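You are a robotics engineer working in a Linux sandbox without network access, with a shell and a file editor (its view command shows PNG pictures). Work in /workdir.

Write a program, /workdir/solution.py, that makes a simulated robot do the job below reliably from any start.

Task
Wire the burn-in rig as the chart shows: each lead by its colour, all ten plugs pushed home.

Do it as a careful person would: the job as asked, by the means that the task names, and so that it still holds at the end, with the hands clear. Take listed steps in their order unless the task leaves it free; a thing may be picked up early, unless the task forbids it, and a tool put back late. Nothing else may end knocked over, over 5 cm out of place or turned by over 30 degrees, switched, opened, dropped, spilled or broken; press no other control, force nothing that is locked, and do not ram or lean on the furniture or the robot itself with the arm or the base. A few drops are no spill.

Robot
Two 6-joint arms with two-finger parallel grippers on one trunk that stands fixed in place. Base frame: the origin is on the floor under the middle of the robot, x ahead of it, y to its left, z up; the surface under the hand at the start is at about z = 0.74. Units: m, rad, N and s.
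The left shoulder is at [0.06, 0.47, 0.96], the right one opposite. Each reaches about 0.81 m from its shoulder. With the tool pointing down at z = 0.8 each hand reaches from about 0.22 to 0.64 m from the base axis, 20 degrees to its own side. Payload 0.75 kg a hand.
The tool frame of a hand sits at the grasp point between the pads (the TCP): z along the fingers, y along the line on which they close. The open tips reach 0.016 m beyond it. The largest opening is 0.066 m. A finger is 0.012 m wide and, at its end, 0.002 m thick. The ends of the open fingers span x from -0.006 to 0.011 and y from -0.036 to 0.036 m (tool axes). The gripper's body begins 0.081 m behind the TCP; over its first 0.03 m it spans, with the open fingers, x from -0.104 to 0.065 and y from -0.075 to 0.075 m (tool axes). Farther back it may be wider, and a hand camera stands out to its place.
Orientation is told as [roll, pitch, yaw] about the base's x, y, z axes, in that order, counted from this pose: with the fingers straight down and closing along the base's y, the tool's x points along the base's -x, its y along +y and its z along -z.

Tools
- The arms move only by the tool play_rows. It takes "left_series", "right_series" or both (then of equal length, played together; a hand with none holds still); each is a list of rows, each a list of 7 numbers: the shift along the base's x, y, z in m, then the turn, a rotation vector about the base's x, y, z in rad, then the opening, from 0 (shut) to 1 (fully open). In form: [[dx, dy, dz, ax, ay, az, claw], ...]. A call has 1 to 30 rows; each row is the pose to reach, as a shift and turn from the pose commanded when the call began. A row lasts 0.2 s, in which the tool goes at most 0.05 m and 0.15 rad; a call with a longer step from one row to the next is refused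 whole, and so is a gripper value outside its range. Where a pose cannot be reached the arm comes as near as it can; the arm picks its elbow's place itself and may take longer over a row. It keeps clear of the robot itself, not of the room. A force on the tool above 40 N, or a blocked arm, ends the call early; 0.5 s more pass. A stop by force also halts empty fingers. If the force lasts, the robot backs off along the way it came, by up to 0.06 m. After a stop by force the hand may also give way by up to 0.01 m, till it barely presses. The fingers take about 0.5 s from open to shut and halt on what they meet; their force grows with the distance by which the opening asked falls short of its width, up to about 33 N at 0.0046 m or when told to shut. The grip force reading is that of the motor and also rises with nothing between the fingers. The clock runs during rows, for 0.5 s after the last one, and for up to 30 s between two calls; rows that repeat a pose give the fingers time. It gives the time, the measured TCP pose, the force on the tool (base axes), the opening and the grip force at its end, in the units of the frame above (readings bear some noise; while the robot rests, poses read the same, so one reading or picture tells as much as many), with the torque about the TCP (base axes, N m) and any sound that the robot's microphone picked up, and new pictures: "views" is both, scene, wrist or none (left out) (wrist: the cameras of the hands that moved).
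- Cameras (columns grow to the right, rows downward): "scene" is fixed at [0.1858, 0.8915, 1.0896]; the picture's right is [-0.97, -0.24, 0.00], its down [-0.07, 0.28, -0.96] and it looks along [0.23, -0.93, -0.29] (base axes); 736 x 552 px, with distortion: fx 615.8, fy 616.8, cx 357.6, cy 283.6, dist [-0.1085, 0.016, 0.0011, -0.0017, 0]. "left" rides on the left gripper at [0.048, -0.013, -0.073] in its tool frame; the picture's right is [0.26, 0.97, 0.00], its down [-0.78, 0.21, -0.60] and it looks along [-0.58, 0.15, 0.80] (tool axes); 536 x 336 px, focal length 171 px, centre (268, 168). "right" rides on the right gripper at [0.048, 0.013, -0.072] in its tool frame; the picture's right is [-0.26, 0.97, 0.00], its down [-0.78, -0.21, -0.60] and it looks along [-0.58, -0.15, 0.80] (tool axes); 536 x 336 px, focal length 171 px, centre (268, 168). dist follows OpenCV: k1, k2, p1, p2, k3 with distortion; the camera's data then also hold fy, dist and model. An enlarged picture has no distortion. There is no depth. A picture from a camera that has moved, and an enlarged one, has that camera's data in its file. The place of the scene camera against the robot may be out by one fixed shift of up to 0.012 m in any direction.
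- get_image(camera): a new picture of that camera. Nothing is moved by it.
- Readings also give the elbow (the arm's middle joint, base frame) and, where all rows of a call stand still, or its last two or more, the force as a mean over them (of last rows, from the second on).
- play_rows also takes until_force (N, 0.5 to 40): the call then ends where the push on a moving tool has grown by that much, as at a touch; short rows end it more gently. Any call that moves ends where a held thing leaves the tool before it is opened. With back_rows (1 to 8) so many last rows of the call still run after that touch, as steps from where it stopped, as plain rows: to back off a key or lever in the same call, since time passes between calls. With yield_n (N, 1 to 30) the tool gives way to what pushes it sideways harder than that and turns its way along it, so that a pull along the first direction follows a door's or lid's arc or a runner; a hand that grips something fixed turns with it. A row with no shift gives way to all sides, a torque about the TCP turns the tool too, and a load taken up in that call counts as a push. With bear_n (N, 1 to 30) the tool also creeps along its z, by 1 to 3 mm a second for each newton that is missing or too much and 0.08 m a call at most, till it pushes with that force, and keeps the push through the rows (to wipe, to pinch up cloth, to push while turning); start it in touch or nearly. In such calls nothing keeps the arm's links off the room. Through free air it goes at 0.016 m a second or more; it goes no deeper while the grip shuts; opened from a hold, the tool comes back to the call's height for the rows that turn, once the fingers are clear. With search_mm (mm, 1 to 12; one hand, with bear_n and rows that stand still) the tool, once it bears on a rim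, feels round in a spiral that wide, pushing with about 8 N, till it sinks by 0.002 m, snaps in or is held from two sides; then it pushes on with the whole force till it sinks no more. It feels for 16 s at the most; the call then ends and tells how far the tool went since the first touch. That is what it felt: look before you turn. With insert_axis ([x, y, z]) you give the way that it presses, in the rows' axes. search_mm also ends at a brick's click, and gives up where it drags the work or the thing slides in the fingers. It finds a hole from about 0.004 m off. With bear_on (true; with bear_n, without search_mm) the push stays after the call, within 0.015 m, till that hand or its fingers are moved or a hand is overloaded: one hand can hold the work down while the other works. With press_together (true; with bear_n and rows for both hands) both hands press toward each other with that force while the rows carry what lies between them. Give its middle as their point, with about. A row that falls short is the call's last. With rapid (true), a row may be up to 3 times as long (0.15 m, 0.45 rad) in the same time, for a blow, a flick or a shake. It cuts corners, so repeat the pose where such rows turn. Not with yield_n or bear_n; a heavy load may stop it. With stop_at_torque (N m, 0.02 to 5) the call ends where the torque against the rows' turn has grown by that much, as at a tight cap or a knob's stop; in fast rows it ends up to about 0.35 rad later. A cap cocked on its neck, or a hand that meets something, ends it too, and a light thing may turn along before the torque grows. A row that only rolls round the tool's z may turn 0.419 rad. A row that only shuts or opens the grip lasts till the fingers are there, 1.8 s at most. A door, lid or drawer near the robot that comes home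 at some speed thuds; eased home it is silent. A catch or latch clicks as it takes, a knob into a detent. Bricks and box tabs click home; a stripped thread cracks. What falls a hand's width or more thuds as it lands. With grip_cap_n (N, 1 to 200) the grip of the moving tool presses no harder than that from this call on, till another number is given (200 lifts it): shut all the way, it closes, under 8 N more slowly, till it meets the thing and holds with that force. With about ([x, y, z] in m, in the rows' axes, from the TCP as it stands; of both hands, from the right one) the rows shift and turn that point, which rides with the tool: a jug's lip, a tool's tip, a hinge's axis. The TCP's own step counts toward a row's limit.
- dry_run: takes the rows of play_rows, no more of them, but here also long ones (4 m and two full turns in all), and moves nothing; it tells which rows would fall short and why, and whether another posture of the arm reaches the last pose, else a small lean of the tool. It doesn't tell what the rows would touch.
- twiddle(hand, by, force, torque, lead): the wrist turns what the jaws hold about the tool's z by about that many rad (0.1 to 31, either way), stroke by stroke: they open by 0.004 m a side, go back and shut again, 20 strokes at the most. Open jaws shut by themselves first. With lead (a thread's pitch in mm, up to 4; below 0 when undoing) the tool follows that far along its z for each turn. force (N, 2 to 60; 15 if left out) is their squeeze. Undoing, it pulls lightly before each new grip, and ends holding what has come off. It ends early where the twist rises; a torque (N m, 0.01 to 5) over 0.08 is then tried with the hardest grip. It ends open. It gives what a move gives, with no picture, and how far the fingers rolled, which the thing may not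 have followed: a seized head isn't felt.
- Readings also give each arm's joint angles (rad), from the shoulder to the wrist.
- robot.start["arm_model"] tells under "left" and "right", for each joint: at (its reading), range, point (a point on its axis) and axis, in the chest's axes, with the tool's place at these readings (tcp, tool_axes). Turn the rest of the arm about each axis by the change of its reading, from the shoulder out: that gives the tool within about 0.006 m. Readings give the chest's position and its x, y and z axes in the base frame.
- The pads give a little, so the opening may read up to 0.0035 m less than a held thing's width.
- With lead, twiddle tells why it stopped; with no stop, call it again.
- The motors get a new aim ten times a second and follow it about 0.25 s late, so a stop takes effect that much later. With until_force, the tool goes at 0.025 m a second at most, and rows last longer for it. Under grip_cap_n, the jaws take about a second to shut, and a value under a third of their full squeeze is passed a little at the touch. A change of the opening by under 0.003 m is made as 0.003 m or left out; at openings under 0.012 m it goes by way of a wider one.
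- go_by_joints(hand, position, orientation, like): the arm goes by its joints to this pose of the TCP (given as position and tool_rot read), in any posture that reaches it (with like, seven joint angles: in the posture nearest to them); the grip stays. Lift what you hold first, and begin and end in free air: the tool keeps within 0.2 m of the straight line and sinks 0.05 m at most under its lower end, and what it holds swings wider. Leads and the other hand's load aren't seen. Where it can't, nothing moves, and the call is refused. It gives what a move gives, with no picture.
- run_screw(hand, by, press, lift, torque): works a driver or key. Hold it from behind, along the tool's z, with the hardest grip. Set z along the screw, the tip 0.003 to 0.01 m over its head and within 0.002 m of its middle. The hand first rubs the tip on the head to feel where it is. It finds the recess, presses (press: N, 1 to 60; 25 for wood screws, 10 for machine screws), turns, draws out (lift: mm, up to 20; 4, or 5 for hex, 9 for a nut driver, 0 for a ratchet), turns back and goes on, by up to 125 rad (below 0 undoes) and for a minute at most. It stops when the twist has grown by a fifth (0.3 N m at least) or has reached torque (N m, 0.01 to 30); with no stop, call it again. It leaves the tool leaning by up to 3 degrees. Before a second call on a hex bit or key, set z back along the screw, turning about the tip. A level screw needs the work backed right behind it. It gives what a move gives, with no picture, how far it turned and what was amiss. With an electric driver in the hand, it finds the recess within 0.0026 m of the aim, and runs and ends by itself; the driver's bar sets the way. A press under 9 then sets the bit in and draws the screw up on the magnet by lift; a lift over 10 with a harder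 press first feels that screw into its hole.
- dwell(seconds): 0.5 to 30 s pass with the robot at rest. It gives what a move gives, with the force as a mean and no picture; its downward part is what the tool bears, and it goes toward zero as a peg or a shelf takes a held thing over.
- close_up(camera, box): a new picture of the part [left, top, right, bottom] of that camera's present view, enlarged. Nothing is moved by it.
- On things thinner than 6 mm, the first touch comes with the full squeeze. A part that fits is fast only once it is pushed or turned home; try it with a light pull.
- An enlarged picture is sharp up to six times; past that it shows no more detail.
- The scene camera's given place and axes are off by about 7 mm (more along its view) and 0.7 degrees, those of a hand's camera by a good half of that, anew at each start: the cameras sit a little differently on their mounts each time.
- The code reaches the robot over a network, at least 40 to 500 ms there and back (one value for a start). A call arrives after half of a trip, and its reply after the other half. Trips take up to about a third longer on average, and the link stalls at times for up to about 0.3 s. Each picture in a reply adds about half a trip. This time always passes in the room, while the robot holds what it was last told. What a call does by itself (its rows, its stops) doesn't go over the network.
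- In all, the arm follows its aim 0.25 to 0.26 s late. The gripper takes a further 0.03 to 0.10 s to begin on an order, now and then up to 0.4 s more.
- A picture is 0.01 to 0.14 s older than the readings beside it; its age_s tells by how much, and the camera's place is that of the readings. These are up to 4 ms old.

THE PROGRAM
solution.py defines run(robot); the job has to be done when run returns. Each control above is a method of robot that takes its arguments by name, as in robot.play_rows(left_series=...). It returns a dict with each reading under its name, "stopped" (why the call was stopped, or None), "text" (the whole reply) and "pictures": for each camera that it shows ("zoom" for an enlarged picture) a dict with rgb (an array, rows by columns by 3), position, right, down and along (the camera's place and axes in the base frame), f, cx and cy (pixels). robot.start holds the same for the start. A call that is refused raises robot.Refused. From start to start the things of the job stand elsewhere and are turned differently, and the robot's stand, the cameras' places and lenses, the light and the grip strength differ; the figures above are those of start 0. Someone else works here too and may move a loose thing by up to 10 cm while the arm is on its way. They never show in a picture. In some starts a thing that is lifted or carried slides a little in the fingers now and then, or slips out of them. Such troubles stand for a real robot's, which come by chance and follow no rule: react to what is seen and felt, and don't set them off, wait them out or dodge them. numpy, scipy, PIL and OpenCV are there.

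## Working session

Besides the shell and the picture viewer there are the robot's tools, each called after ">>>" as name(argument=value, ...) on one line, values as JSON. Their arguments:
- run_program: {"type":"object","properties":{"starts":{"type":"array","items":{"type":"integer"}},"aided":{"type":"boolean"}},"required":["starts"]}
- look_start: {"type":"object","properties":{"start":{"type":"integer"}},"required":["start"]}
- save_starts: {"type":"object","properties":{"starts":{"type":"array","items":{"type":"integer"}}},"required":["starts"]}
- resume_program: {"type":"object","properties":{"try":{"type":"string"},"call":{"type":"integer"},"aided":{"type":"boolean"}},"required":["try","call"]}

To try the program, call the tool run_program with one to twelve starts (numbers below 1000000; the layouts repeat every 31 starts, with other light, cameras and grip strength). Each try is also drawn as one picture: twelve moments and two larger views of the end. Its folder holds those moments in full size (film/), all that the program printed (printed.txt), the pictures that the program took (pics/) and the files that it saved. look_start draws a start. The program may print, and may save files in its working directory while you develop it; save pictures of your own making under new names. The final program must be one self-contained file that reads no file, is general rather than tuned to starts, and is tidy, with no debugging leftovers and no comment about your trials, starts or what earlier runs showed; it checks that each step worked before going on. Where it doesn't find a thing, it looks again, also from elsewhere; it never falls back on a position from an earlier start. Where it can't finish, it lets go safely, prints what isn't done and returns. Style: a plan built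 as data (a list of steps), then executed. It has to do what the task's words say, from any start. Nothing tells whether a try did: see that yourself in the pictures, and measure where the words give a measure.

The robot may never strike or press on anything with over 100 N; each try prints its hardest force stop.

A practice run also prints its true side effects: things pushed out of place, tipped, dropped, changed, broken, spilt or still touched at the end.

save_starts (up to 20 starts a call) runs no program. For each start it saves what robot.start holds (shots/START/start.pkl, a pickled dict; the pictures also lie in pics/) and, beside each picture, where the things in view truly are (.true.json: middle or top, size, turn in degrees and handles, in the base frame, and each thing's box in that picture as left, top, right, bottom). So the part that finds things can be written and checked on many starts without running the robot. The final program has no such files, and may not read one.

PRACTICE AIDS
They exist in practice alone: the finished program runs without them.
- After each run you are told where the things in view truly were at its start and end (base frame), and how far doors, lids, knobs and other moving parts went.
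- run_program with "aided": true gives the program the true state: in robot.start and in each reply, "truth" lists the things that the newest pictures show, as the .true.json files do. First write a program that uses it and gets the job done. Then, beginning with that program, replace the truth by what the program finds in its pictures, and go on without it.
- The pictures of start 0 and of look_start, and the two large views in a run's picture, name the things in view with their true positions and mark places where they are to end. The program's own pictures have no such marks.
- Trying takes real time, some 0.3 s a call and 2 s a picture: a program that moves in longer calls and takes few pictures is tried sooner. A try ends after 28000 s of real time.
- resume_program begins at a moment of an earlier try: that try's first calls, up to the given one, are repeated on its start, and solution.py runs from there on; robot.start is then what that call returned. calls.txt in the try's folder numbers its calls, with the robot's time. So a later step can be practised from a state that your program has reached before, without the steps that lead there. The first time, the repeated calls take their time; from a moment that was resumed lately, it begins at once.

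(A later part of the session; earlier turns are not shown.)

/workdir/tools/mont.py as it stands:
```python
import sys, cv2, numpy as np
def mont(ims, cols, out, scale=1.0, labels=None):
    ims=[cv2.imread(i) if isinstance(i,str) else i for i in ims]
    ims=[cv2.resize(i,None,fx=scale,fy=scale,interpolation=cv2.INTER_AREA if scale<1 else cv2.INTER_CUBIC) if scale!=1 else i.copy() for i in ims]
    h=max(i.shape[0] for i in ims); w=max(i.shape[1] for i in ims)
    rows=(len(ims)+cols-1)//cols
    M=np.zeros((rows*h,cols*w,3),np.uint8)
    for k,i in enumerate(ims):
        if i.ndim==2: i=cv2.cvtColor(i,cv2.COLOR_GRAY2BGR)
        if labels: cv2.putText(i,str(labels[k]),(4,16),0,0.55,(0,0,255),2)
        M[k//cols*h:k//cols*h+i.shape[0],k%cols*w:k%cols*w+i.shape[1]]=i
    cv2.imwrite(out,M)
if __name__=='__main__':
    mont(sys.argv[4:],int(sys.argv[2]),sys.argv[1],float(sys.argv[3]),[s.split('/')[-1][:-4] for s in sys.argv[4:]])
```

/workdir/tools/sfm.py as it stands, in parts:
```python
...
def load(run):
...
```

```bash
cd /workdir; cat src/b_rig.py; cat tools/base0.py; cat tools/kin.py
```

```text
from a_base import *
# ---------------------------------------------------------------- the rig and its print

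# Outlines of the printed type, 100 units high; a second loop is a hole.
TYPE = {
    '1': '-8,50 -32,34 -32,18 -9,32 -9,-35 -33,-35 -33,-50 33,-50 33,-35 11,-35 11,50',
    '2': '20,45 10,49 -5,50 -19,46 -29,35 -33,22 -15,21 -9,33 2,35 11,31 14,21 11,13 5,6 -17,-13 -28,-26 -34,-37 '
         '-34,-50 34,-50 34,-34 -11,-34 -4,-23 23,0 31,13 33,25 29,38',
    '3': '-12,49 -26,40 -33,24 -15,23 -10,32 0,35 10,32 14,23 12,14 5,9 -9,8 -9,-6 5,-7 13,-12 16,-21 11,-32 0,-35 '
         '-11,-32 -17,-21 -35,-22 -29,-37 -18,-47 0,-50 14,-48 26,-42 34,-30 35,-19 31,-8 23,-2 13,1 27,9 32,21 '
         '30,35 24,43 14,48 2,50',
    '4': '4,50 -38,-14 -38,-29 7,-29 7,-50 26,-50 26,-29 38,-29 38,-15 26,-15 26,50 | 7,31 7,-15 -22,-15',
    'A': '-12,50 -48,-50 -28,-50 -19,-25 19,-25 28,-50 48,-50 12,50 | 0,33 14,-9 -14,-9',
    'B': '-44,50 -44,-50 8,-50 26,-46 38,-38 44,-24 41,-10 34,-3 21,2 33,9 38,22 35,36 25,46 5,50 | '
         '-23,-7 8,-7 18,-10 23,-21 19,-30 7,-34 -23,-34 | -23,34 3,34 14,31 18,21 14,12 5,9 -23,9',
    'C': '20,47 1,50 -19,46 -34,35 -42,21 -45,1 -42,-21 -33,-37 -17,-47 1,-50 20,-47 35,-39 46,-23 29,-17 20,-29 '
         '2,-34 -12,-30 -21,-20 -25,0 -22,18 -13,30 1,34 18,30 27,19 45,24 35,40',
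    'D': '-44,50 -44,-50 0,-50 16,-46 28,-39 38,-27 43,-10 43,12 39,25 32,36 20,44 8,48 -6,50 | '
         '-24,34 -6,34 9,30 18,22 23,9 23,-8 19,-19 12,-28 -2,-34 -24,-34',
    'E': '-40,50 -40,-50 40,-50 40,-34 -20,-34 -20,-7 32,-7 32,9 -20,9 -20,34 37,34 37,50',
    'K': '-45,50 -45,-50 -24,-50 -24,-13 -13,-5 22,-50 46,-50 1,8 42,50 19,50 -24,5 -24,50',
    'O': '-18,47 -34,38 -44,24 -48,1 -44,-22 -35,-37 -20,-47 0,-50 18,-47 33,-39 43,-25 48,-1 45,20 36,36 21,46 '
         '0,50 | 0,34 14,30 23,21 28,1 24,-19 15,-30 0,-34 -15,-30 -24,-19 -28,0 -24,20 -15,30',
    'P': '-41,50 -41,-50 -21,-50 -21,-15 8,-15 24,-11 35,-2 41,17 37,33 27,45 6,50 | '
         '-21,34 4,34 16,30 20,18 16,5 4,1 -21,1',
    'R': '-43,50 -43,-50 -23,-50 -23,-11 0,-11 23,-50 45,-50 19,-8 34,1 42,19 38,35 27,46 7,50 | '
         '-23,34 5,34 17,30 21,20 17,9 6,5 -23,5',
    'S': '-16,48 -29,42 -37,26 -35,12 -26,2 -10,-4 12,-10 20,-17 19,-28 11,-33 -2,-34 -14,-30 -21,-20 -40,-24 '
         '-32,-41 -18,-48 0,-50 18,-48 32,-40 40,-24 37,-9 26,2 -11,13 -17,22 -12,32 0,35 12,32 19,24 37,27 '
         '30,41 17,48 0,50',
    'U': '-42,50 -42,-14 -37,-33 -24,-45 -1,-50 23,-45 37,-33 42,-14 42,50 22,50 22,-12 16,-28 0,-34 -16,-28 '
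         '-22,-12 -22,50',
    'W': '-66,50 -43,-50 -18,-50 0,27 18,-50 43,-50 66,50 47,50 30,-30 11,50 -11,50 -30,-30 -47,50',
}

# The rig's frame lies on the table under socket 3: x into the boxes, y along them to the left, z up.
SOCKETS = {'POWER DC': 385, 'DOCK A': 285, 'DOCK B': 175, 'SOURCE 1': 84, 'SOURCE 2': 42, 'SOURCE 3': 0,
           'SOURCE 4': -42, 'SOURCE DC': -84, 'DOCK C': -175, 'DOCK D': -285}
SOCKET_HEIGHT = 28 * MM
RIG_TOP = 58.3 * MM
RIG_ENDS = (-330 * MM, 420 * MM)
COLOUR_BAR = ((220, 210, 40), (50, 200, 210), (50, 190, 60), (210, 60, 200), (220, 60, 55), (60, 70, 215))


def socket_place(name):
    return np.array([0, SOCKETS[name] * MM, SOCKET_HEIGHT])


def glyph(letter, right, up, height):
    return [np.array([point.split(',') for point in loop.split()], float) * height / 100 + [right, up]
            for loop in TYPE[letter].split('|')]


def oblong(right, up, width, height):
    return np.array([[-1, -1], [1, -1], [1, 1], [-1, 1]]) * [width / 2, height / 2] + [right, up]


def disc(right, up, diameter):
    angles = np.linspace(0, 2 * math.pi, 24, endpoint=False)
    return np.c_[np.cos(angles), np.sin(angles)] * diameter / 2 + [right, up]


def rig_marks():
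    """All print as (face, loops, light on dark?, stroke width), in mm to the right and up as it is read."""
    marks = []

    def write(face, letters, light):
        for letter, right, up, height in letters:
            height *= {'C': 1.03, 'O': 1.03, '3': 1.005, 'D': 0.985, 'K': 1.025}.get(letter, 1)
            marks.append((face, glyph(letter, right, up, height), light, 0.18 * height))

    for name, place in SOCKETS.items():
        box, label = name.split()
        at, light = -place, box != 'POWER'
        if label == 'DC':
            write('front', [('D', at - 6.75, 46, 13.65), ('C', at + 6.95, 46, 13.65)], light)
            marks.append(('rim', [disc(at, 28, 8.1), disc(at, 28, 6.3)], True, 0.9) if light else
                         ('rim', [disc(at, 28, 6.8)], False, 3.0))
        else:
            nudge = {'1': 0.15, '2': -0.3, '3': -0.3, 'A': -0.2, 'C': -0.1}.get(label, 0)
            write('front', [(label, at + nudge, 46.05, 13.85)], light)
            marks.append(('rim', [oblong(at, 28, 16.9, 7.3), oblong(at, 28, 15.0, 5.3)], True, 0.9))
        if box == 'DOCK':
            first = -28.7 if label in 'ABC' else -28.8
            offsets = (0, 13.2, 26.75, 40.1, {'A': 57.1, 'B': 57.6, 'C': 57.45, 'D': 57.65}[label])
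            write('top', [(c, at + first + o, 16.1, 12.65) for c, o in zip('DOCK' + label, offsets)], True)
        elif box == 'POWER':
            write('top', [(c, at + o, 19.4, 9.0) for c, o in zip('POWER', (-20.1, -10.9, 0.15, 10.85, 19.9))], False)
            marks += [('top', [oblong(at, 58.35 + 7.7 * i, 42.1, 3.2)], False, 3.2) for i in range(7)]
        elif label == 'DC':
            write('top', [('D', at - 8.7, 22.6, 16.95), ('C', at + 8.55, 22.6, 16.95)], False)
        else:
            nudge = {'1': 0.45, '2': -0.4, '3': -0.5}.get(label, 0)
            write('top', [(label, at + nudge, 22.65, 24.5)], False)
    marks.append(('top', [oblong(0, 54.7, 210.2, 99.3)], True, 4.0))
    return marks


def on_face(face, flat):
    flat = np.asarray(flat, float) * MM
    right, up = flat[..., 0], flat[..., 1]
    if face == 'top':
        return np.stack([up, -right, np.full_like(up, RIG_TOP)], -1)
    return np.stack([np.full_like(up, -0.45 * MM if face == 'rim' else 0), -right, up], -1)


def rig_edges():
    """Points on the print's edges, their directions (the light side to the left), stroke widths and marks."""
    points, tangents, strokes, owners = [], [], [], []
    for owner, (face, loops, light, stroke) in enumerate(rig_marks()):
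        for index, loop in enumerate(loops):
            if (cv2.contourArea(loop.astype(np.float32), True) > 0) != ((index == 0) == light):
                loop = loop[::-1]
            for start, end in zip(loop, np.roll(loop, -1, 0)):
                count = max(1, round(np.linalg.norm(end - start) / max(1.2, stroke * 0.7)))
                points.append(on_face(face, start + (end - start) * ((np.arange(count) + 0.5) / count)[:, None]))
                tangents += [unit(on_face(face, end) - on_face(face, start))] * count
                strokes += [stroke * MM] * count
                owners += [owner] * count
    return np.concatenate(points), np.array(tangents), np.array(strokes), np.array(owners)


RIG_EDGES = rig_edges()


def measure_rig(pictures, camera, reach, half_width=1.0):
    points, tangents, strokes, _ = RIG_EDGES
    eye = camera[:3, 3]
    outward = np.where(points[:, 2:] < RIG_TOP - MM, -X, Z)
    facing = (unit(eye - points) * outward).sum(1)
    local = carry(inverse(camera), points)
    free = (facing > 0.12) & (abs(points[:, 1]) < half_width)
    for picture in sorted(pictures, key=lambda p: -p.focal):
        chosen = np.flatnonzero(free & picture.shows(local, 4))
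        if not len(chosen):
            continue
        free[chosen] = False
        pixels = picture.pixels(local[chosen])
        along = unit(picture.pixels(local[chosen] + 0.1 * MM * tangents[chosen] @ camera[:3, :3]) - pixels)
        normals = along[:, ::-1] * [1, -1]
        inward = np.cross(outward[chosen], tangents[chosen]) * strokes[chosen, None]
        wide = ((picture.pixels(local[chosen] + inward @ camera[:3, :3]) - pixels) * normals).sum(1)
        span = max(1.5, reach * picture.focal / np.median(local[chosen, 2]))
        offsets, found = nearest_edges(picture.grey, pixels, normals, span, 14)
        found &= wide > 1.0
        if found.any():
            weights = np.clip(wide[found] / 3, 0, 1) ** 2 * 0.3
            yield picture, points[chosen[found]], normals[found], offsets[found], weights


def source_label(scale):
    """The source's top as it looks from above, with x up and y to the left."""
    image = np.full((int(120 * scale * 4), int(230 * scale * 4), 3), 60, np.uint8)

    def paint(loops, colour):
        cv2.fillPoly(image, [np.int32((loop * [1, -1] + [115, 115]) * scale * 4) for loop in loops], colour)

    paint([oblong(0, 55, 210, 100)], (220, 220, 220))
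    for index, colour in enumerate(COLOUR_BAR):
        paint([oblong(-55 + 27.5 * index, 57.7, 27.5, 18)], colour)
    for face, loops, light, _ in rig_marks():
        if face == 'top' and not light and abs(loops[0][:, 0]).max() < 105:
            paint(loops, (60, 60, 60))
    return cv2.resize(image, None, fx=0.25, fy=0.25, interpolation=cv2.INTER_AREA).astype(np.float32)


def search_rig(picture, camera):
    """The rig's rough pose in the base frame from the label on the source, and how well it matches."""
    cell, best = 2 * MM, (-1.0, None)
    label = source_label(MM / cell)
    for heading in np.radians(np.arange(-24, 25, 2.0)):
        axes = turn(heading * Z)
        corner = np.array([0.5, 0, TABLE + RIG_TOP]) + axes @ [0.3, 0.42, 0]
        image, _ = flattened(picture, camera, corner, -cell * axes[:, 1], -cell * axes[:, 0], (420, 260))
        score = cv2.matchTemplate(image, label, cv2.TM_CCOEFF_NORMED)
        row, column = np.unravel_index(np.argmax(np.nan_to_num(score)), score.shape)
        if score[row, column] > best[0]:
            place = corner - axes @ [(row - 0.5) * cell + 115 * MM, (column - 0.5) * cell + 115 * MM, RIG_TOP]
            best = float(score[row, column]), pose(place, axes)
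    return best[1], best[0]
import numpy as np, pickle, time, os
from scipy.spatial.transform import Rotation as Ro
np.set_printoptions(precision=4,suppress=True,linewidth=200)
R0=np.diag([-1.,1,-1])
def rpy(r): return Ro.from_euler('xyz',r).as_matrix()@R0
LOG=[]
class A:
    def __init__(s,robot,h):
        s.r=robot; s.h=h; s.p=np.array(robot.start[h+'_position']); s.R=rpy(robot.start[h+'_tool_rot']); s.g=1; s.o=robot.start
    def go(s,p=None,R=None,g=None,step=0.04,hold=2,tag='',**k):
        if g is not None: s.g=g
        p=s.p if p is None else np.array(p,float); R=s.R if R is None else R
        d=p-s.p; w=Ro.from_matrix(R@s.R.T).as_rotvec()
        n=int(max(1,np.ceil(np.linalg.norm(d)/step),np.ceil(np.linalg.norm(w)/0.14)))
        rows=[[*(d*(i+1)/n),*(w*(i+1)/n),s.g] for i in range(n)]
        rows=[[float(x) for x in r] for r in rows]
        o=s.r.play_rows(**{s.h+'_series':rows+rows[-1:]*hold},**k)
        s.p=p; s.R=R; s.o=o
        s.show(o,tag)
        return o
    def show(s,o,tag=''):
        h=s.h
        extra=[l for l in o['text'].split('\n') if not l.startswith(('left_','right_','time','chest','left joints','right joints'))]
        print(tag,h[0],'t',o['time'],'cmd',s.p,'pos',o[h+'_position'],'rot',o[h+'_tool_rot'],'F',o.get(h+'_mean force',o[h+'_wrist_force']),'M',o[h+'_moment'],'gap',o[h+'_finger_gap'],o[h+'_finger_force'],'stop',o['stopped'],extra)
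        LOG.append(dict(o,hand=h,cmd_p=s.p.copy(),cmd_R=s.R.copy(),tag=tag))
    def zoom(s,box,tag='',camera=None):
        o=s.r.close_up(camera=camera or s.h,box=box); LOG.append(dict(o,hand=s.h,tag=tag,zoom=box)); return o
def save(): pickle.dump(LOG,open('log.pkl','wb'))
def ypr(yaw,pitch,roll=0): return Ro.from_euler('ZYX',[yaw,-pitch,roll]).as_matrix()@R0
def look(a,pt,half):
    c=a.o['pictures'][a.h]; q=np.array([c['right'],c['down'],c['along']])@(np.array(pt)-c['position'])
    u,v=q[0]/q[2]*c['f']+c['cx'],q[1]/q[2]*c['f']+c['cy']
    hh=half*336/536
    u=np.clip(u,half,536-half); v=np.clip(v,hh,336-hh)
    return a.zoom([float(u-half),float(v-hh),float(u+half),float(v+hh)])
def pos(a): return np.array(a.o[a.h+'_position'])
def ori(a): return rpy(a.o[a.h+'_tool_rot'])
def servo(a,p,R,n=3,**k):
    p=np.array(p)
    a.go(p,R)
    for i in range(n):
        a.go(a.p+(p-pos(a))*0.8,Ro.from_rotvec(0.8*Ro.from_matrix(R@ori(a).T).as_rotvec()).as_matrix()@a.R,**(k if i==n-1 else {}))
def resync(a): a.p=pos(a); a.R=ori(a)
import sys; sys.path[:0]=['src','tools']
from rigcal import *
from scipy.optimize import least_squares
JO=[0,1,3,4,5,6]
def screws(model,q):
    F=pose([0,0,0.96]); out=[]
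    for j in JO:
        ax=unit(np.array(model['axis'][j])); pt=np.array(model['point'][j])
        out.append((F[:3,:3]@ax,carry(F,pt))); Rj=turn(ax*(q[j]-model['at'][j])); F=F@pose(pt-Rj@pt,Rj)
    return out,F@pose(model['tcp'],Rotation.from_matrix(np.array(model['tool_axes']).T).as_matrix())
def toolpose(e,h): return pose(e[h+'_position'],Rotation.from_euler('xyz',e[h+'_tool_rot']).as_matrix()@np.diag([-1.,1,-1]))
def grav(S,tcp):
    ms=[(0.8,(S[1][1]+S[2][1])/2,1),(0.7,(S[2][1]+S[4][1])/2,2),(0.2,S[4][1],3),(0.7,S[4][1]*0.55+tcp*0.45,4)]
    return np.array([sum(ax@np.cross(c-pt,[0,0,-9.8*m]) for m,c,k in ms if k>=j or k==4) for j,(ax,pt) in enumerate(S)])
def predict(s,par,G=None):
    T=s['pics'][0].stated@pose(par[6:9],turn(par[9:12]))
    dq=par[:6].copy()
    if G is not None: dq=dq+G[:6]*s['g']+G[6:12]*s['sg']
    for (ax,pt),d in list(zip(s['S'],dq))[::-1]:
        Rj=turn(ax*d); T=pose(pt-Rj@pt,Rj)@T
    return T
def prep(run,start):
    st=stations(run); M=pickle.load(open(f'shots/{start}/start.pkl','rb'))['arm_model']
    for s in st:
        h=s['hand']; s['q']=np.array(s['e'][h+'_joint angles']); s['S'],fk=screws(M[h],s['q']); s['tool']=toolpose(s['e'],h)
        s['g']=grav(s['S'],s['tool'][:3,3]); s['fk']=fk
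        J=np.array([np.r_[np.cross(ax,s['tool'][:3,3]-pt),ax] for ax,pt in s['S']]).T; s['J']=J
        s['eq']=np.linalg.solve(J,step_between(s['tool'],pose(s['e']['cmd_p'],s['e']['cmd_R'])))
        s['tau']=-J.T@np.r_[s['e'].get(h+'_mean force',s['e'][h+'_wrist_force']),s['e'][h+'_moment']]
        s['sg']=np.tanh(s['eq']/0.003)
    return st
def rigpose(x): return pose([x[0],x[1],TABLE],turn(x[2]*Z))
def fit(st,x,useG):
    use=[s for s in st if s.get('n',0)>60]
    sig=np.r_[1,1,1,np.tile([.02]*5+[.1]+[.004]*3+[.006]*3,2),np.tile([0.01]*12,1)*useG+1e-7]
    def res(x):
        r=[]
        for s in use:
            k=3+12*(s['hand']=='right'); T=inverse(rigpose(x))@predict(s,x[k:k+12],x[27:])
            piv=s['piv']; d=step_between(s['cam'],T,piv); s['d']=d
            r.append(s['L']@d)
        return np.r_[np.concatenate(r),(x/sig)[3:]]
    for s in use: s['L']=np.linalg.cholesky(np.linalg.inv(np.linalg.inv(s['G']+np.eye(6)*1e2)+np.diag([0.0005**2]*3+[0.002**2]*3))).T
    o=least_squares(res,x,x_scale=np.r_[.01,.01,.01,sig[3:]],loss='soft_l1'); res(o.x); return o.x,use
def track(st,x,reaches):
    for s in st:
        k=3+12*(s['hand']=='right'); c0=inverse(rigpose(x))@predict(s,x[k:k+12],x[27:]); s['piv']=carry(inverse(rigpose(x)),s['tool'][:3,3])
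        s['cam'],s['G'],s['n']=fit_camera(c0,s['piv'],np.diag([1/0.003**2]*3+[1/0.015**2]*3),lambda c,r:measure_rig(s['pics'],c,r),reaches)
def report(x,use):
    print('rig',x[:2]*1000,np.degrees(x[2]))
    for k in (3,15): print('dq',np.degrees(x[k:k+6]),'mount',x[k+6:k+9]*1000,np.degrees(x[k+9:k+12]))
    print('sag deg/Nm',np.degrees(x[27:33]),'play',np.degrees(x[33:39]))
    D=np.array([s['d'] for s in use if np.sqrt(np.diag(np.linalg.inv(s['G']+np.eye(6)*1e2)))[:3].max()<0.0005]); print(len(use),len(D),'rms',np.sqrt((D**2).mean(0))*[1000,1000,1000,57,57,57])
if __name__=='__main__':
    st=prep('runs/007_start0',0); cams=pickle.load(open('v/cams2.pkl','rb'))
    print('fk err',np.abs([step_between(s['fk'],s['tool']) for s in st]).max(0)*1000)
    x=np.zeros(39); x[:2]=[.507,.052]
    for i,s in enumerate(st):
        if i in cams: s['piv']=carry(inverse(rigpose(x)),s['tool'][:3,3]); s['cam'],s['G'],s['n']=fit_camera(cams[i],s['piv'],np.diag([1/0.003**2]*3+[1/0.015**2]*3),lambda c,r:measure_rig(s['pics'],c,r),[0.001,0.0005])
    x,use=fit(st,x,0); report(x,use)
    track(st,x,[0.003,0.002,0.001,0.0005]); x,use=fit(st,x,0); report(x,use)
    x,use=fit(st,x,1); report(x,use)
    for s in use[::2]: print(s['hand'][0],s['n'],s['tool'][:3,3],s['q'][JO],s['d']*[1000,1000,1000,57,57,57],np.degrees(np.linalg.solve(s['J'],s['d'])),np.degrees(s['eq']))
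```

View /workdir/start0/pics/000_scene.png

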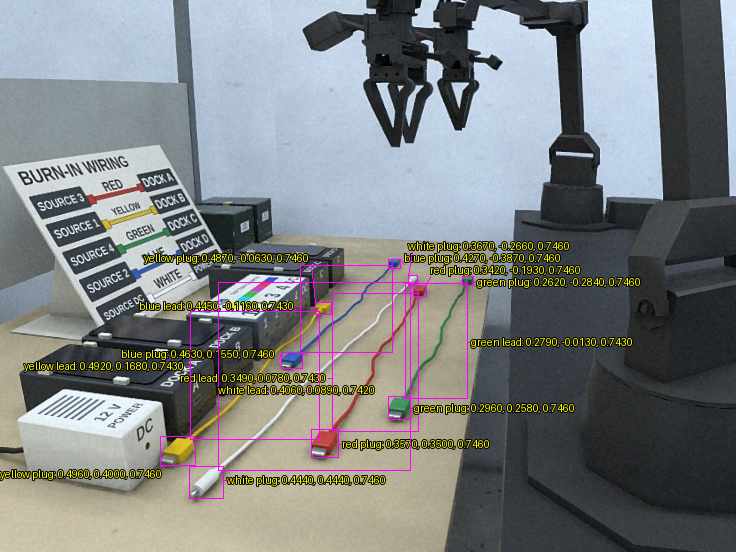

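```bash
cd /workdir; cat solution.py | sed -n '/^def run/,$p'; cat tools/mr.py; cat tools/rigcal.py; ls runs/008_start0/pics | grep png | tr '\n' ' '; cat runs/008_start0/calls.txt | head -80; python3 -c "
import pickle
s=pickle.load(open('shots/0/start.pkl','rb')); print(s.keys()); print(s['arm_model']); print({k:(v if k!='rgb' else v.shape) for k,v in s['pictures']['left'].items()}); print({k:(v if k!='rgb' else v.shape) for k,v in s['pictures']['scene'].items()})"
```

```text
def run(robot):
    L=A(robot,'left'); Rr=A(robot,'right')
    Rr.go([0.3,-0.4,1.0],rpy([0,0,0]))
    for (x,y,yaw,g),pit in (((0.357,0.35,-1,0.55),0.5),((0.296,0.258,-4,0.55),0.0),((0.444,0.444,-6,0.4),0.3)):
        R=ypr(np.radians(90+yaw+3.4),pit); z=R[:,2]
        tip=np.array([x,y,0.746])
        L.go([x,y,0.86],R,g=g)
        servo(L,tip-z*0.009+[0,0,0.035],R,2,views='wrist'); look(L,tip,80)
        servo(L,tip-z*0.009+[0,0,0.012],R,2,views='wrist'); look(L,tip,60)
        L.go(L.p+[0,0,-0.025],until_force=4,hold=0,tag='touch',views='both'); resync(L); look(L,tip,60)
        L.go(g=0,hold=4,tag='grip',views='wrist'); look(L,pos(L)+z*0.009,60)
        p=L.p.copy()
        L.go(L.p+[0,0,0.04],tag='lift',views='both'); look(L,pos(L)+z*0.009,60)
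        L.zoom([150,250,550,550],camera='scene')
        L.go(p+[0,0,0.002]); L.go(g=g,hold=3); L.go(L.p+[0,0,0.08])
    save()
import sys,glob,cv2; sys.path.insert(0,'tools')
from mont import mont
# usage: run out cols scale  filter(names or ranges)
run,out,cols,scale=sys.argv[1:5]
F=sorted(glob.glob(f'runs/{run}*/pics/*.png'),key=lambda f:int(f.split('/')[-1].split('_')[0]))
sel=[]
for a in sys.argv[5:]:
    kind=None
    if ':' in a: a,kind=a.split(':')
    lo,hi=(map(int,a.split('-')) if '-' in a else (int(a),int(a)))
    sel+=[f for f in F if lo<=int(f.split('/')[-1].split('_')[0])<=hi and (kind is None or any(k in f.split('/')[-1] for k in kind.split(',')))]
ims=[cv2.imread(f) for f in sel]
ims=[cv2.rotate(i,cv2.ROTATE_180) if i.shape[0]==336 else cv2.resize(i,(448,336),interpolation=cv2.INTER_AREA) for i in ims]
mont(ims,int(cols),out,float(scale),[f.split('/')[-1][:-4] for f in sel])
import sys; sys.path[:0]=['src','tools']
from b_rig import *
import b_rig, pickle, time
np.set_printoptions(precision=2,suppress=True,linewidth=200)
def stations(run):
    L=pickle.load(open(run+'/log.pkl','rb')); st=[]
    for e in L:
        P=e.get('pictures') or {}; h=e['hand']
        if h in P: st.append(dict(hand=h,pics=[Picture(P[h])],e=e))
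        if 'zoom' in P and P['zoom']['rgb'].shape[0]==336: st[-1]['pics'].append(Picture(P['zoom']))
    return st
def draw(pic,cam,scale=2):
    im=cv2.resize(pic.rgb[...,::-1].astype(np.uint8),None,fx=scale,fy=scale,interpolation=cv2.INTER_CUBIC)
    loc=carry(inverse(cam),RIG_EDGES[0]); ok=pic.shows(loc)
    for u in pic.pixels(loc[ok]): cv2.circle(im,tuple(np.int32((u+.5)*scale)),0,(0,0,255),-1)
    return cv2.rotate(im,cv2.ROTATE_180)
if __name__=='__main__':
    st=stations('runs/007_start0'); Rr,pr,cnt=pickle.load(open('v/rigposes.pkl','rb'))
    info=np.diag([1/0.005**2]*3+[1/0.05**2]*3)
    cams={}
    t=time.time()
    for i,s in enumerate(st):
        if cnt[i]<25: continue
        c0=pose(pr[i]+[0,0.0006,0.0587],Rr[i])
        c,g,n=fit_camera(c0,c0[:3,3],info,lambda c,r:measure_rig(s['pics'],c,r),[0.002,0.0012,0.0007,0.0005])
        d=step_between(c0,c); cams[i]=c
        if i%4==0: print(i,n,d[:3]*1000,np.degrees(d[3:]),np.sqrt(np.diag(np.linalg.inv(g)))*[1000,1000,1000,57,57,57])
    print(time.time()-t)
    pickle.dump(cams,open('v/cams.pkl','wb'))
    from mont import mont
    mont([draw(st[i]['pics'][k],cams[i]) for i,k in ((4,1),(13,1),(37,1),(38,0))],2,'v/a.png',0.9)
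000_left.png 000_right.png 000_scene.png 006_left.png 007_zoom.png 011_left.png 012_zoom.png 013_left.png 013_scene.png 014_zoom.png 015_left.png 016_zoom.png 017_left.png 017_scene.png 018_zoom.png 019_zoom.png 027_left.png 029_zoom.png 032_left.png 033_zoom.png 034_left.png 034_scene.png 035_zoom.png 036_left.png 037_zoom.png 038_left.png 038_scene.png 039_zoom.png 040_zoom.png 049_left.png 050_zoom.png 053_left.png 055_zoom.png 056_left.png 056_scene.png 057_zoom.png 058_left.png 059_zoom.png 060_left.png 060_scene.png 061_zoom.png 062_zoom.png 1 2.6 s play_rows
2 6.1 s play_rows
3 7.7 s play_rows
4 9.0 s play_rows
5 10.3 s play_rows
6 10.6 s close_up
7 12.0 s play_rows
8 13.4 s play_rows
9 14.7 s play_rows
10 15.0 s close_up
11 16.4 s play_rows
12 16.9 s close_up
13 18.9 s play_rows
14 19.2 s close_up
15 20.8 s play_rows
16 21.2 s close_up
17 21.5 s close_up
18 22.9 s play_rows
19 24.7 s play_rows
20 26.2 s play_rows
21 28.1 s play_rows
22 29.6 s play_rows
23 30.9 s play_rows
24 32.2 s play_rows
25 32.5 s close_up
26 34.0 s play_rows
27 35.3 s play_rows
28 36.6 s play_rows
29 36.9 s close_up
30 38.6 s play_rows
31 39.1 s close_up
32 41.2 s play_rows
33 41.5 s close_up
34 43.1 s play_rows
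35 43.5 s close_up
36 43.8 s close_up
37 45.2 s play_rows
38 47.0 s play_rows
39 48.5 s play_rows
40 50.8 s play_rows
41 52.3 s play_rows
42 53.6 s play_rows
43 54.9 s play_rows
44 55.2 s close_up
45 56.7 s play_rows
46 58.0 s play_rows
47 59.3 s play_rows
48 59.6 s close_up
49 61.2 s play_rows
50 61.6 s close_up
51 63.6 s play_rows
52 63.9 s close_up
53 65.6 s play_rows
54 66.0 s close_up
55 66.3 s close_up
56 67.7 s play_rows
57 69.2 s play_rows
58 70.7 s play_rows
dict_keys(['stopped', 'text', 'time', 'left_position', 'left_tool_rot', 'left_wrist_force', 'left_moment', 'left_finger_gap', 'left_finger_force', 'left_joint angles', 'left_elbow', 'right_position', 'right_tool_rot', 'right_wrist_force', 'right_moment', 'right_finger_gap', 'right_finger_force', 'right_joint angles', 'right_elbow', 'chest position', 'chest axes', 'pictures', 'arm_model'])
{'left': {'at': [0.8861, 0.1871, 0.0, 1.37096, 0.0, 1.60518, 0.88331], 'range': [[-3.05433, 3.05433], [-1.81514, 1.22173], [0.0, 0.0], [0.03491, 3.10669], [-3.05433, 3.05433], [-1.8326, 2.19911], [-3.05433, 3.05433]], 'point': [[0.06, 0.47, -0.048], [0.06, 0.47, 0.0], [0.06, 0.47, 0.0], [0.1323, 0.3815, 0.2837], [0.2588, 0.2266, 0.2862], [0.322, 0.1491, 0.2875], [0.3206, 0.1509, 0.1828]], 'axis': [[0.0, 0.0, -1.0], [0.7746, 0.6325, 0.0], [0.0, 0.0, 0.0], [0.7746, 0.6325, 0.0], [-0.6324, 0.7745, -0.0128], [0.7746, 0.6325, 0.0], [0.0137, -0.0167, 0.9998]], 'slides': [False, False, False, False, False, False, False], 'tcp': [0.3194, 0.1525, 0.0878], 'tool_axes': [[-0.9999, 0.0019, 0.013], [0.0021, 0.9999, 0.0167], [-0.0129, 0.0167, -0.9998]]}, 'right': {'at': [1.05383, 0.25918, 0.0, 1.23273, 0.00227, 1.67098, 1.04859], 'range': [[-3.05433, 3.05433], [-1.81514, 1.22173], [0.0, 0.0], [0.03491, 3.10669], [-3.05433, 3.05433], [-1.8326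, 2.19911], [-3.05433, 3.05433]], 'point': [[0.06, -0.47, -0.0481], [0.06, -0.47, 0.0], [0.06, -0.47, 0.0], [0.1264, -0.3531, 0.2747], [0.225, -0.1798, 0.2905], [0.2742, -0.0931, 0.2983], [0.2729, -0.0949, 0.1936]], 'axis': [[0.0, 0.0, 1.0], [-0.8694, 0.4942, 0.0], [0.0, 0.0, 0.0], [-0.8694, 0.4942, 0.0], [0.4927, 0.8667, 0.0787], [-0.8694, 0.494, 0.0022], [-0.0124, -0.0175, -0.9998]], 'slides': [False, False, False, False, False, False, False], 'tcp': [0.2718, -0.0966, 0.0986], 'tool_axes': [[-0.9999, -0.0046, 0.0117], [-0.0048, 0.9998, -0.0174], [-0.0116, -0.0174, -0.9998]]}}
{'position': array([0.2711, 0.1389, 1.1209]), 'right': array([-0.2557,  0.9665,  0.0194]), 'down': array([0.783 , 0.1952, 0.5905]), 'along': array([ 0.5671,  0.1662, -0.8067]), 'f': 170.8, 'cx': 268.0, 'cy': 168.0, 'age_s': 0.022, 'rgb': (336, 536, 3)}
{'position': array([0.1858, 0.8915, 1.0896]), 'right': array([-0.9714, -0.2375,  0.    ]), 'down': array([-0.0685,  0.2801, -0.9575]), 'along': array([ 0.2274, -0.9301, -0.2883]), 'f': 615.8, 'cx': 357.6, 'cy': 283.6, 'fy': 616.8, 'dist': array([-0.1085,  0.016 ,  0.0011, -0.0017,  0.    ]), 'model': 'radial', 'age_s': 0.027, 'rgb': (552, 736, 3)}
```

View /workdir/start0/pics/000_left.png

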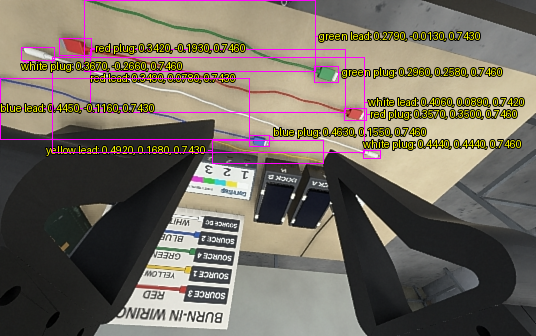

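```bash
cd /workdir; python3 tools/mr.py 008 v/a.png 3 1.0 13-18:left,zoom 34-39:zoom 56-61:zoom
```

```text
(no output)
```

View /workdir/v/a.png

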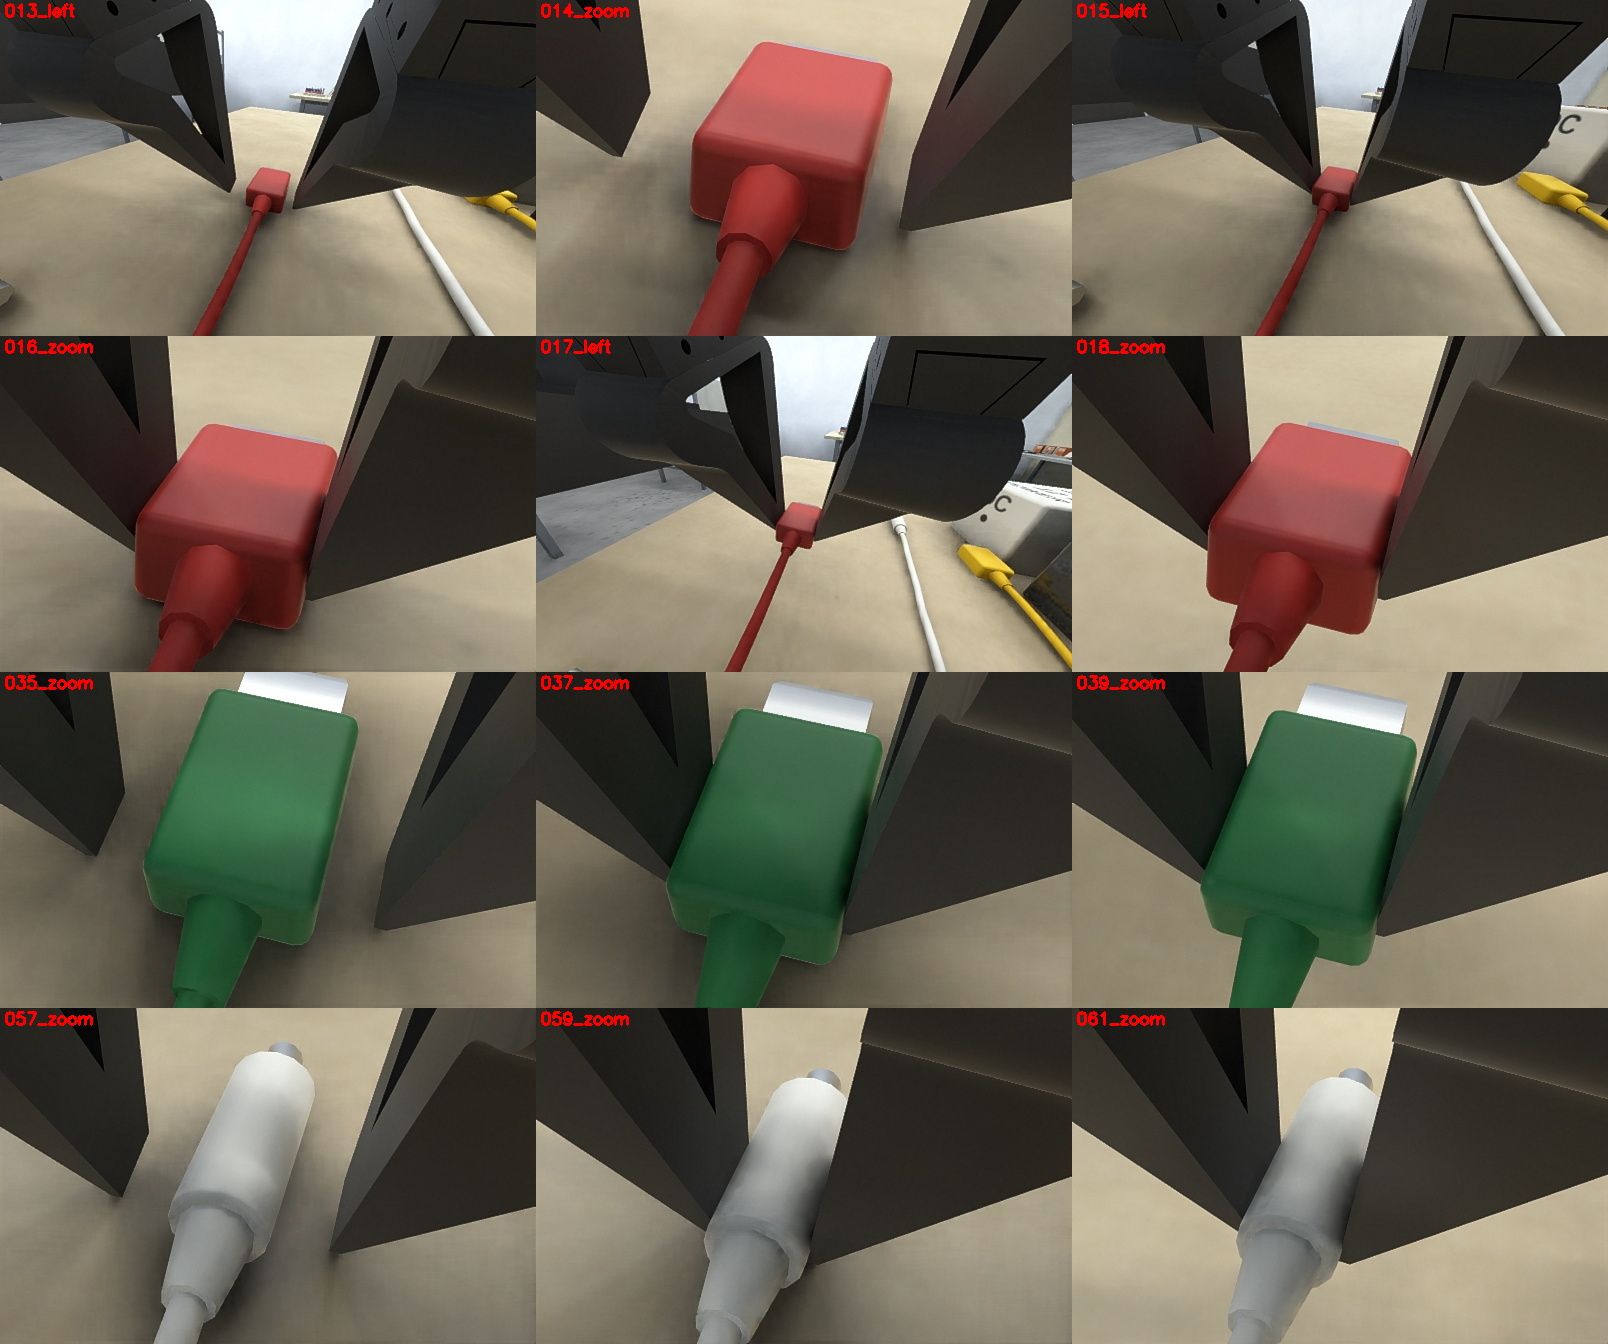

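```bash
cd /workdir; cat tools/mont.py; python3 - <<'E'
import sys,cv2; sys.path.insert(0,'tools')
from mont import mont
import glob
ims=[cv2.rotate(cv2.imread(glob.glob(f'shots/{i}/pics/*left.png')[0]),cv2.ROTATE_180) for i in range(31)]
mont(ims,5,'v/a.png',0.7,[str(i) for i in range(31)])
E
```

```text
import sys, cv2, numpy as np
def mont(ims, cols, out, scale=1.0, labels=None):
    ims=[cv2.imread(i) if isinstance(i,str) else i for i in ims]
    ims=[cv2.resize(i,None,fx=scale,fy=scale,interpolation=cv2.INTER_AREA if scale<1 else cv2.INTER_CUBIC) if scale!=1 else i.copy() for i in ims]
    h=max(i.shape[0] for i in ims); w=max(i.shape[1] for i in ims)
    rows=(len(ims)+cols-1)//cols
    M=np.zeros((rows*h,cols*w,3),np.uint8)
    for k,i in enumerate(ims):
        if i.ndim==2: i=cv2.cvtColor(i,cv2.COLOR_GRAY2BGR)
        if labels: cv2.putText(i,str(labels[k]),(4,16),0,0.55,(0,0,255),2)
        M[k//cols*h:k//cols*h+i.shape[0],k%cols*w:k%cols*w+i.shape[1]]=i
    cv2.imwrite(out,M)
if __name__=='__main__':
    mont(sys.argv[4:],int(sys.argv[2]),sys.argv[1],float(sys.argv[3]),[s.split('/')[-1][:-4] for s in sys.argv[4:]])
```

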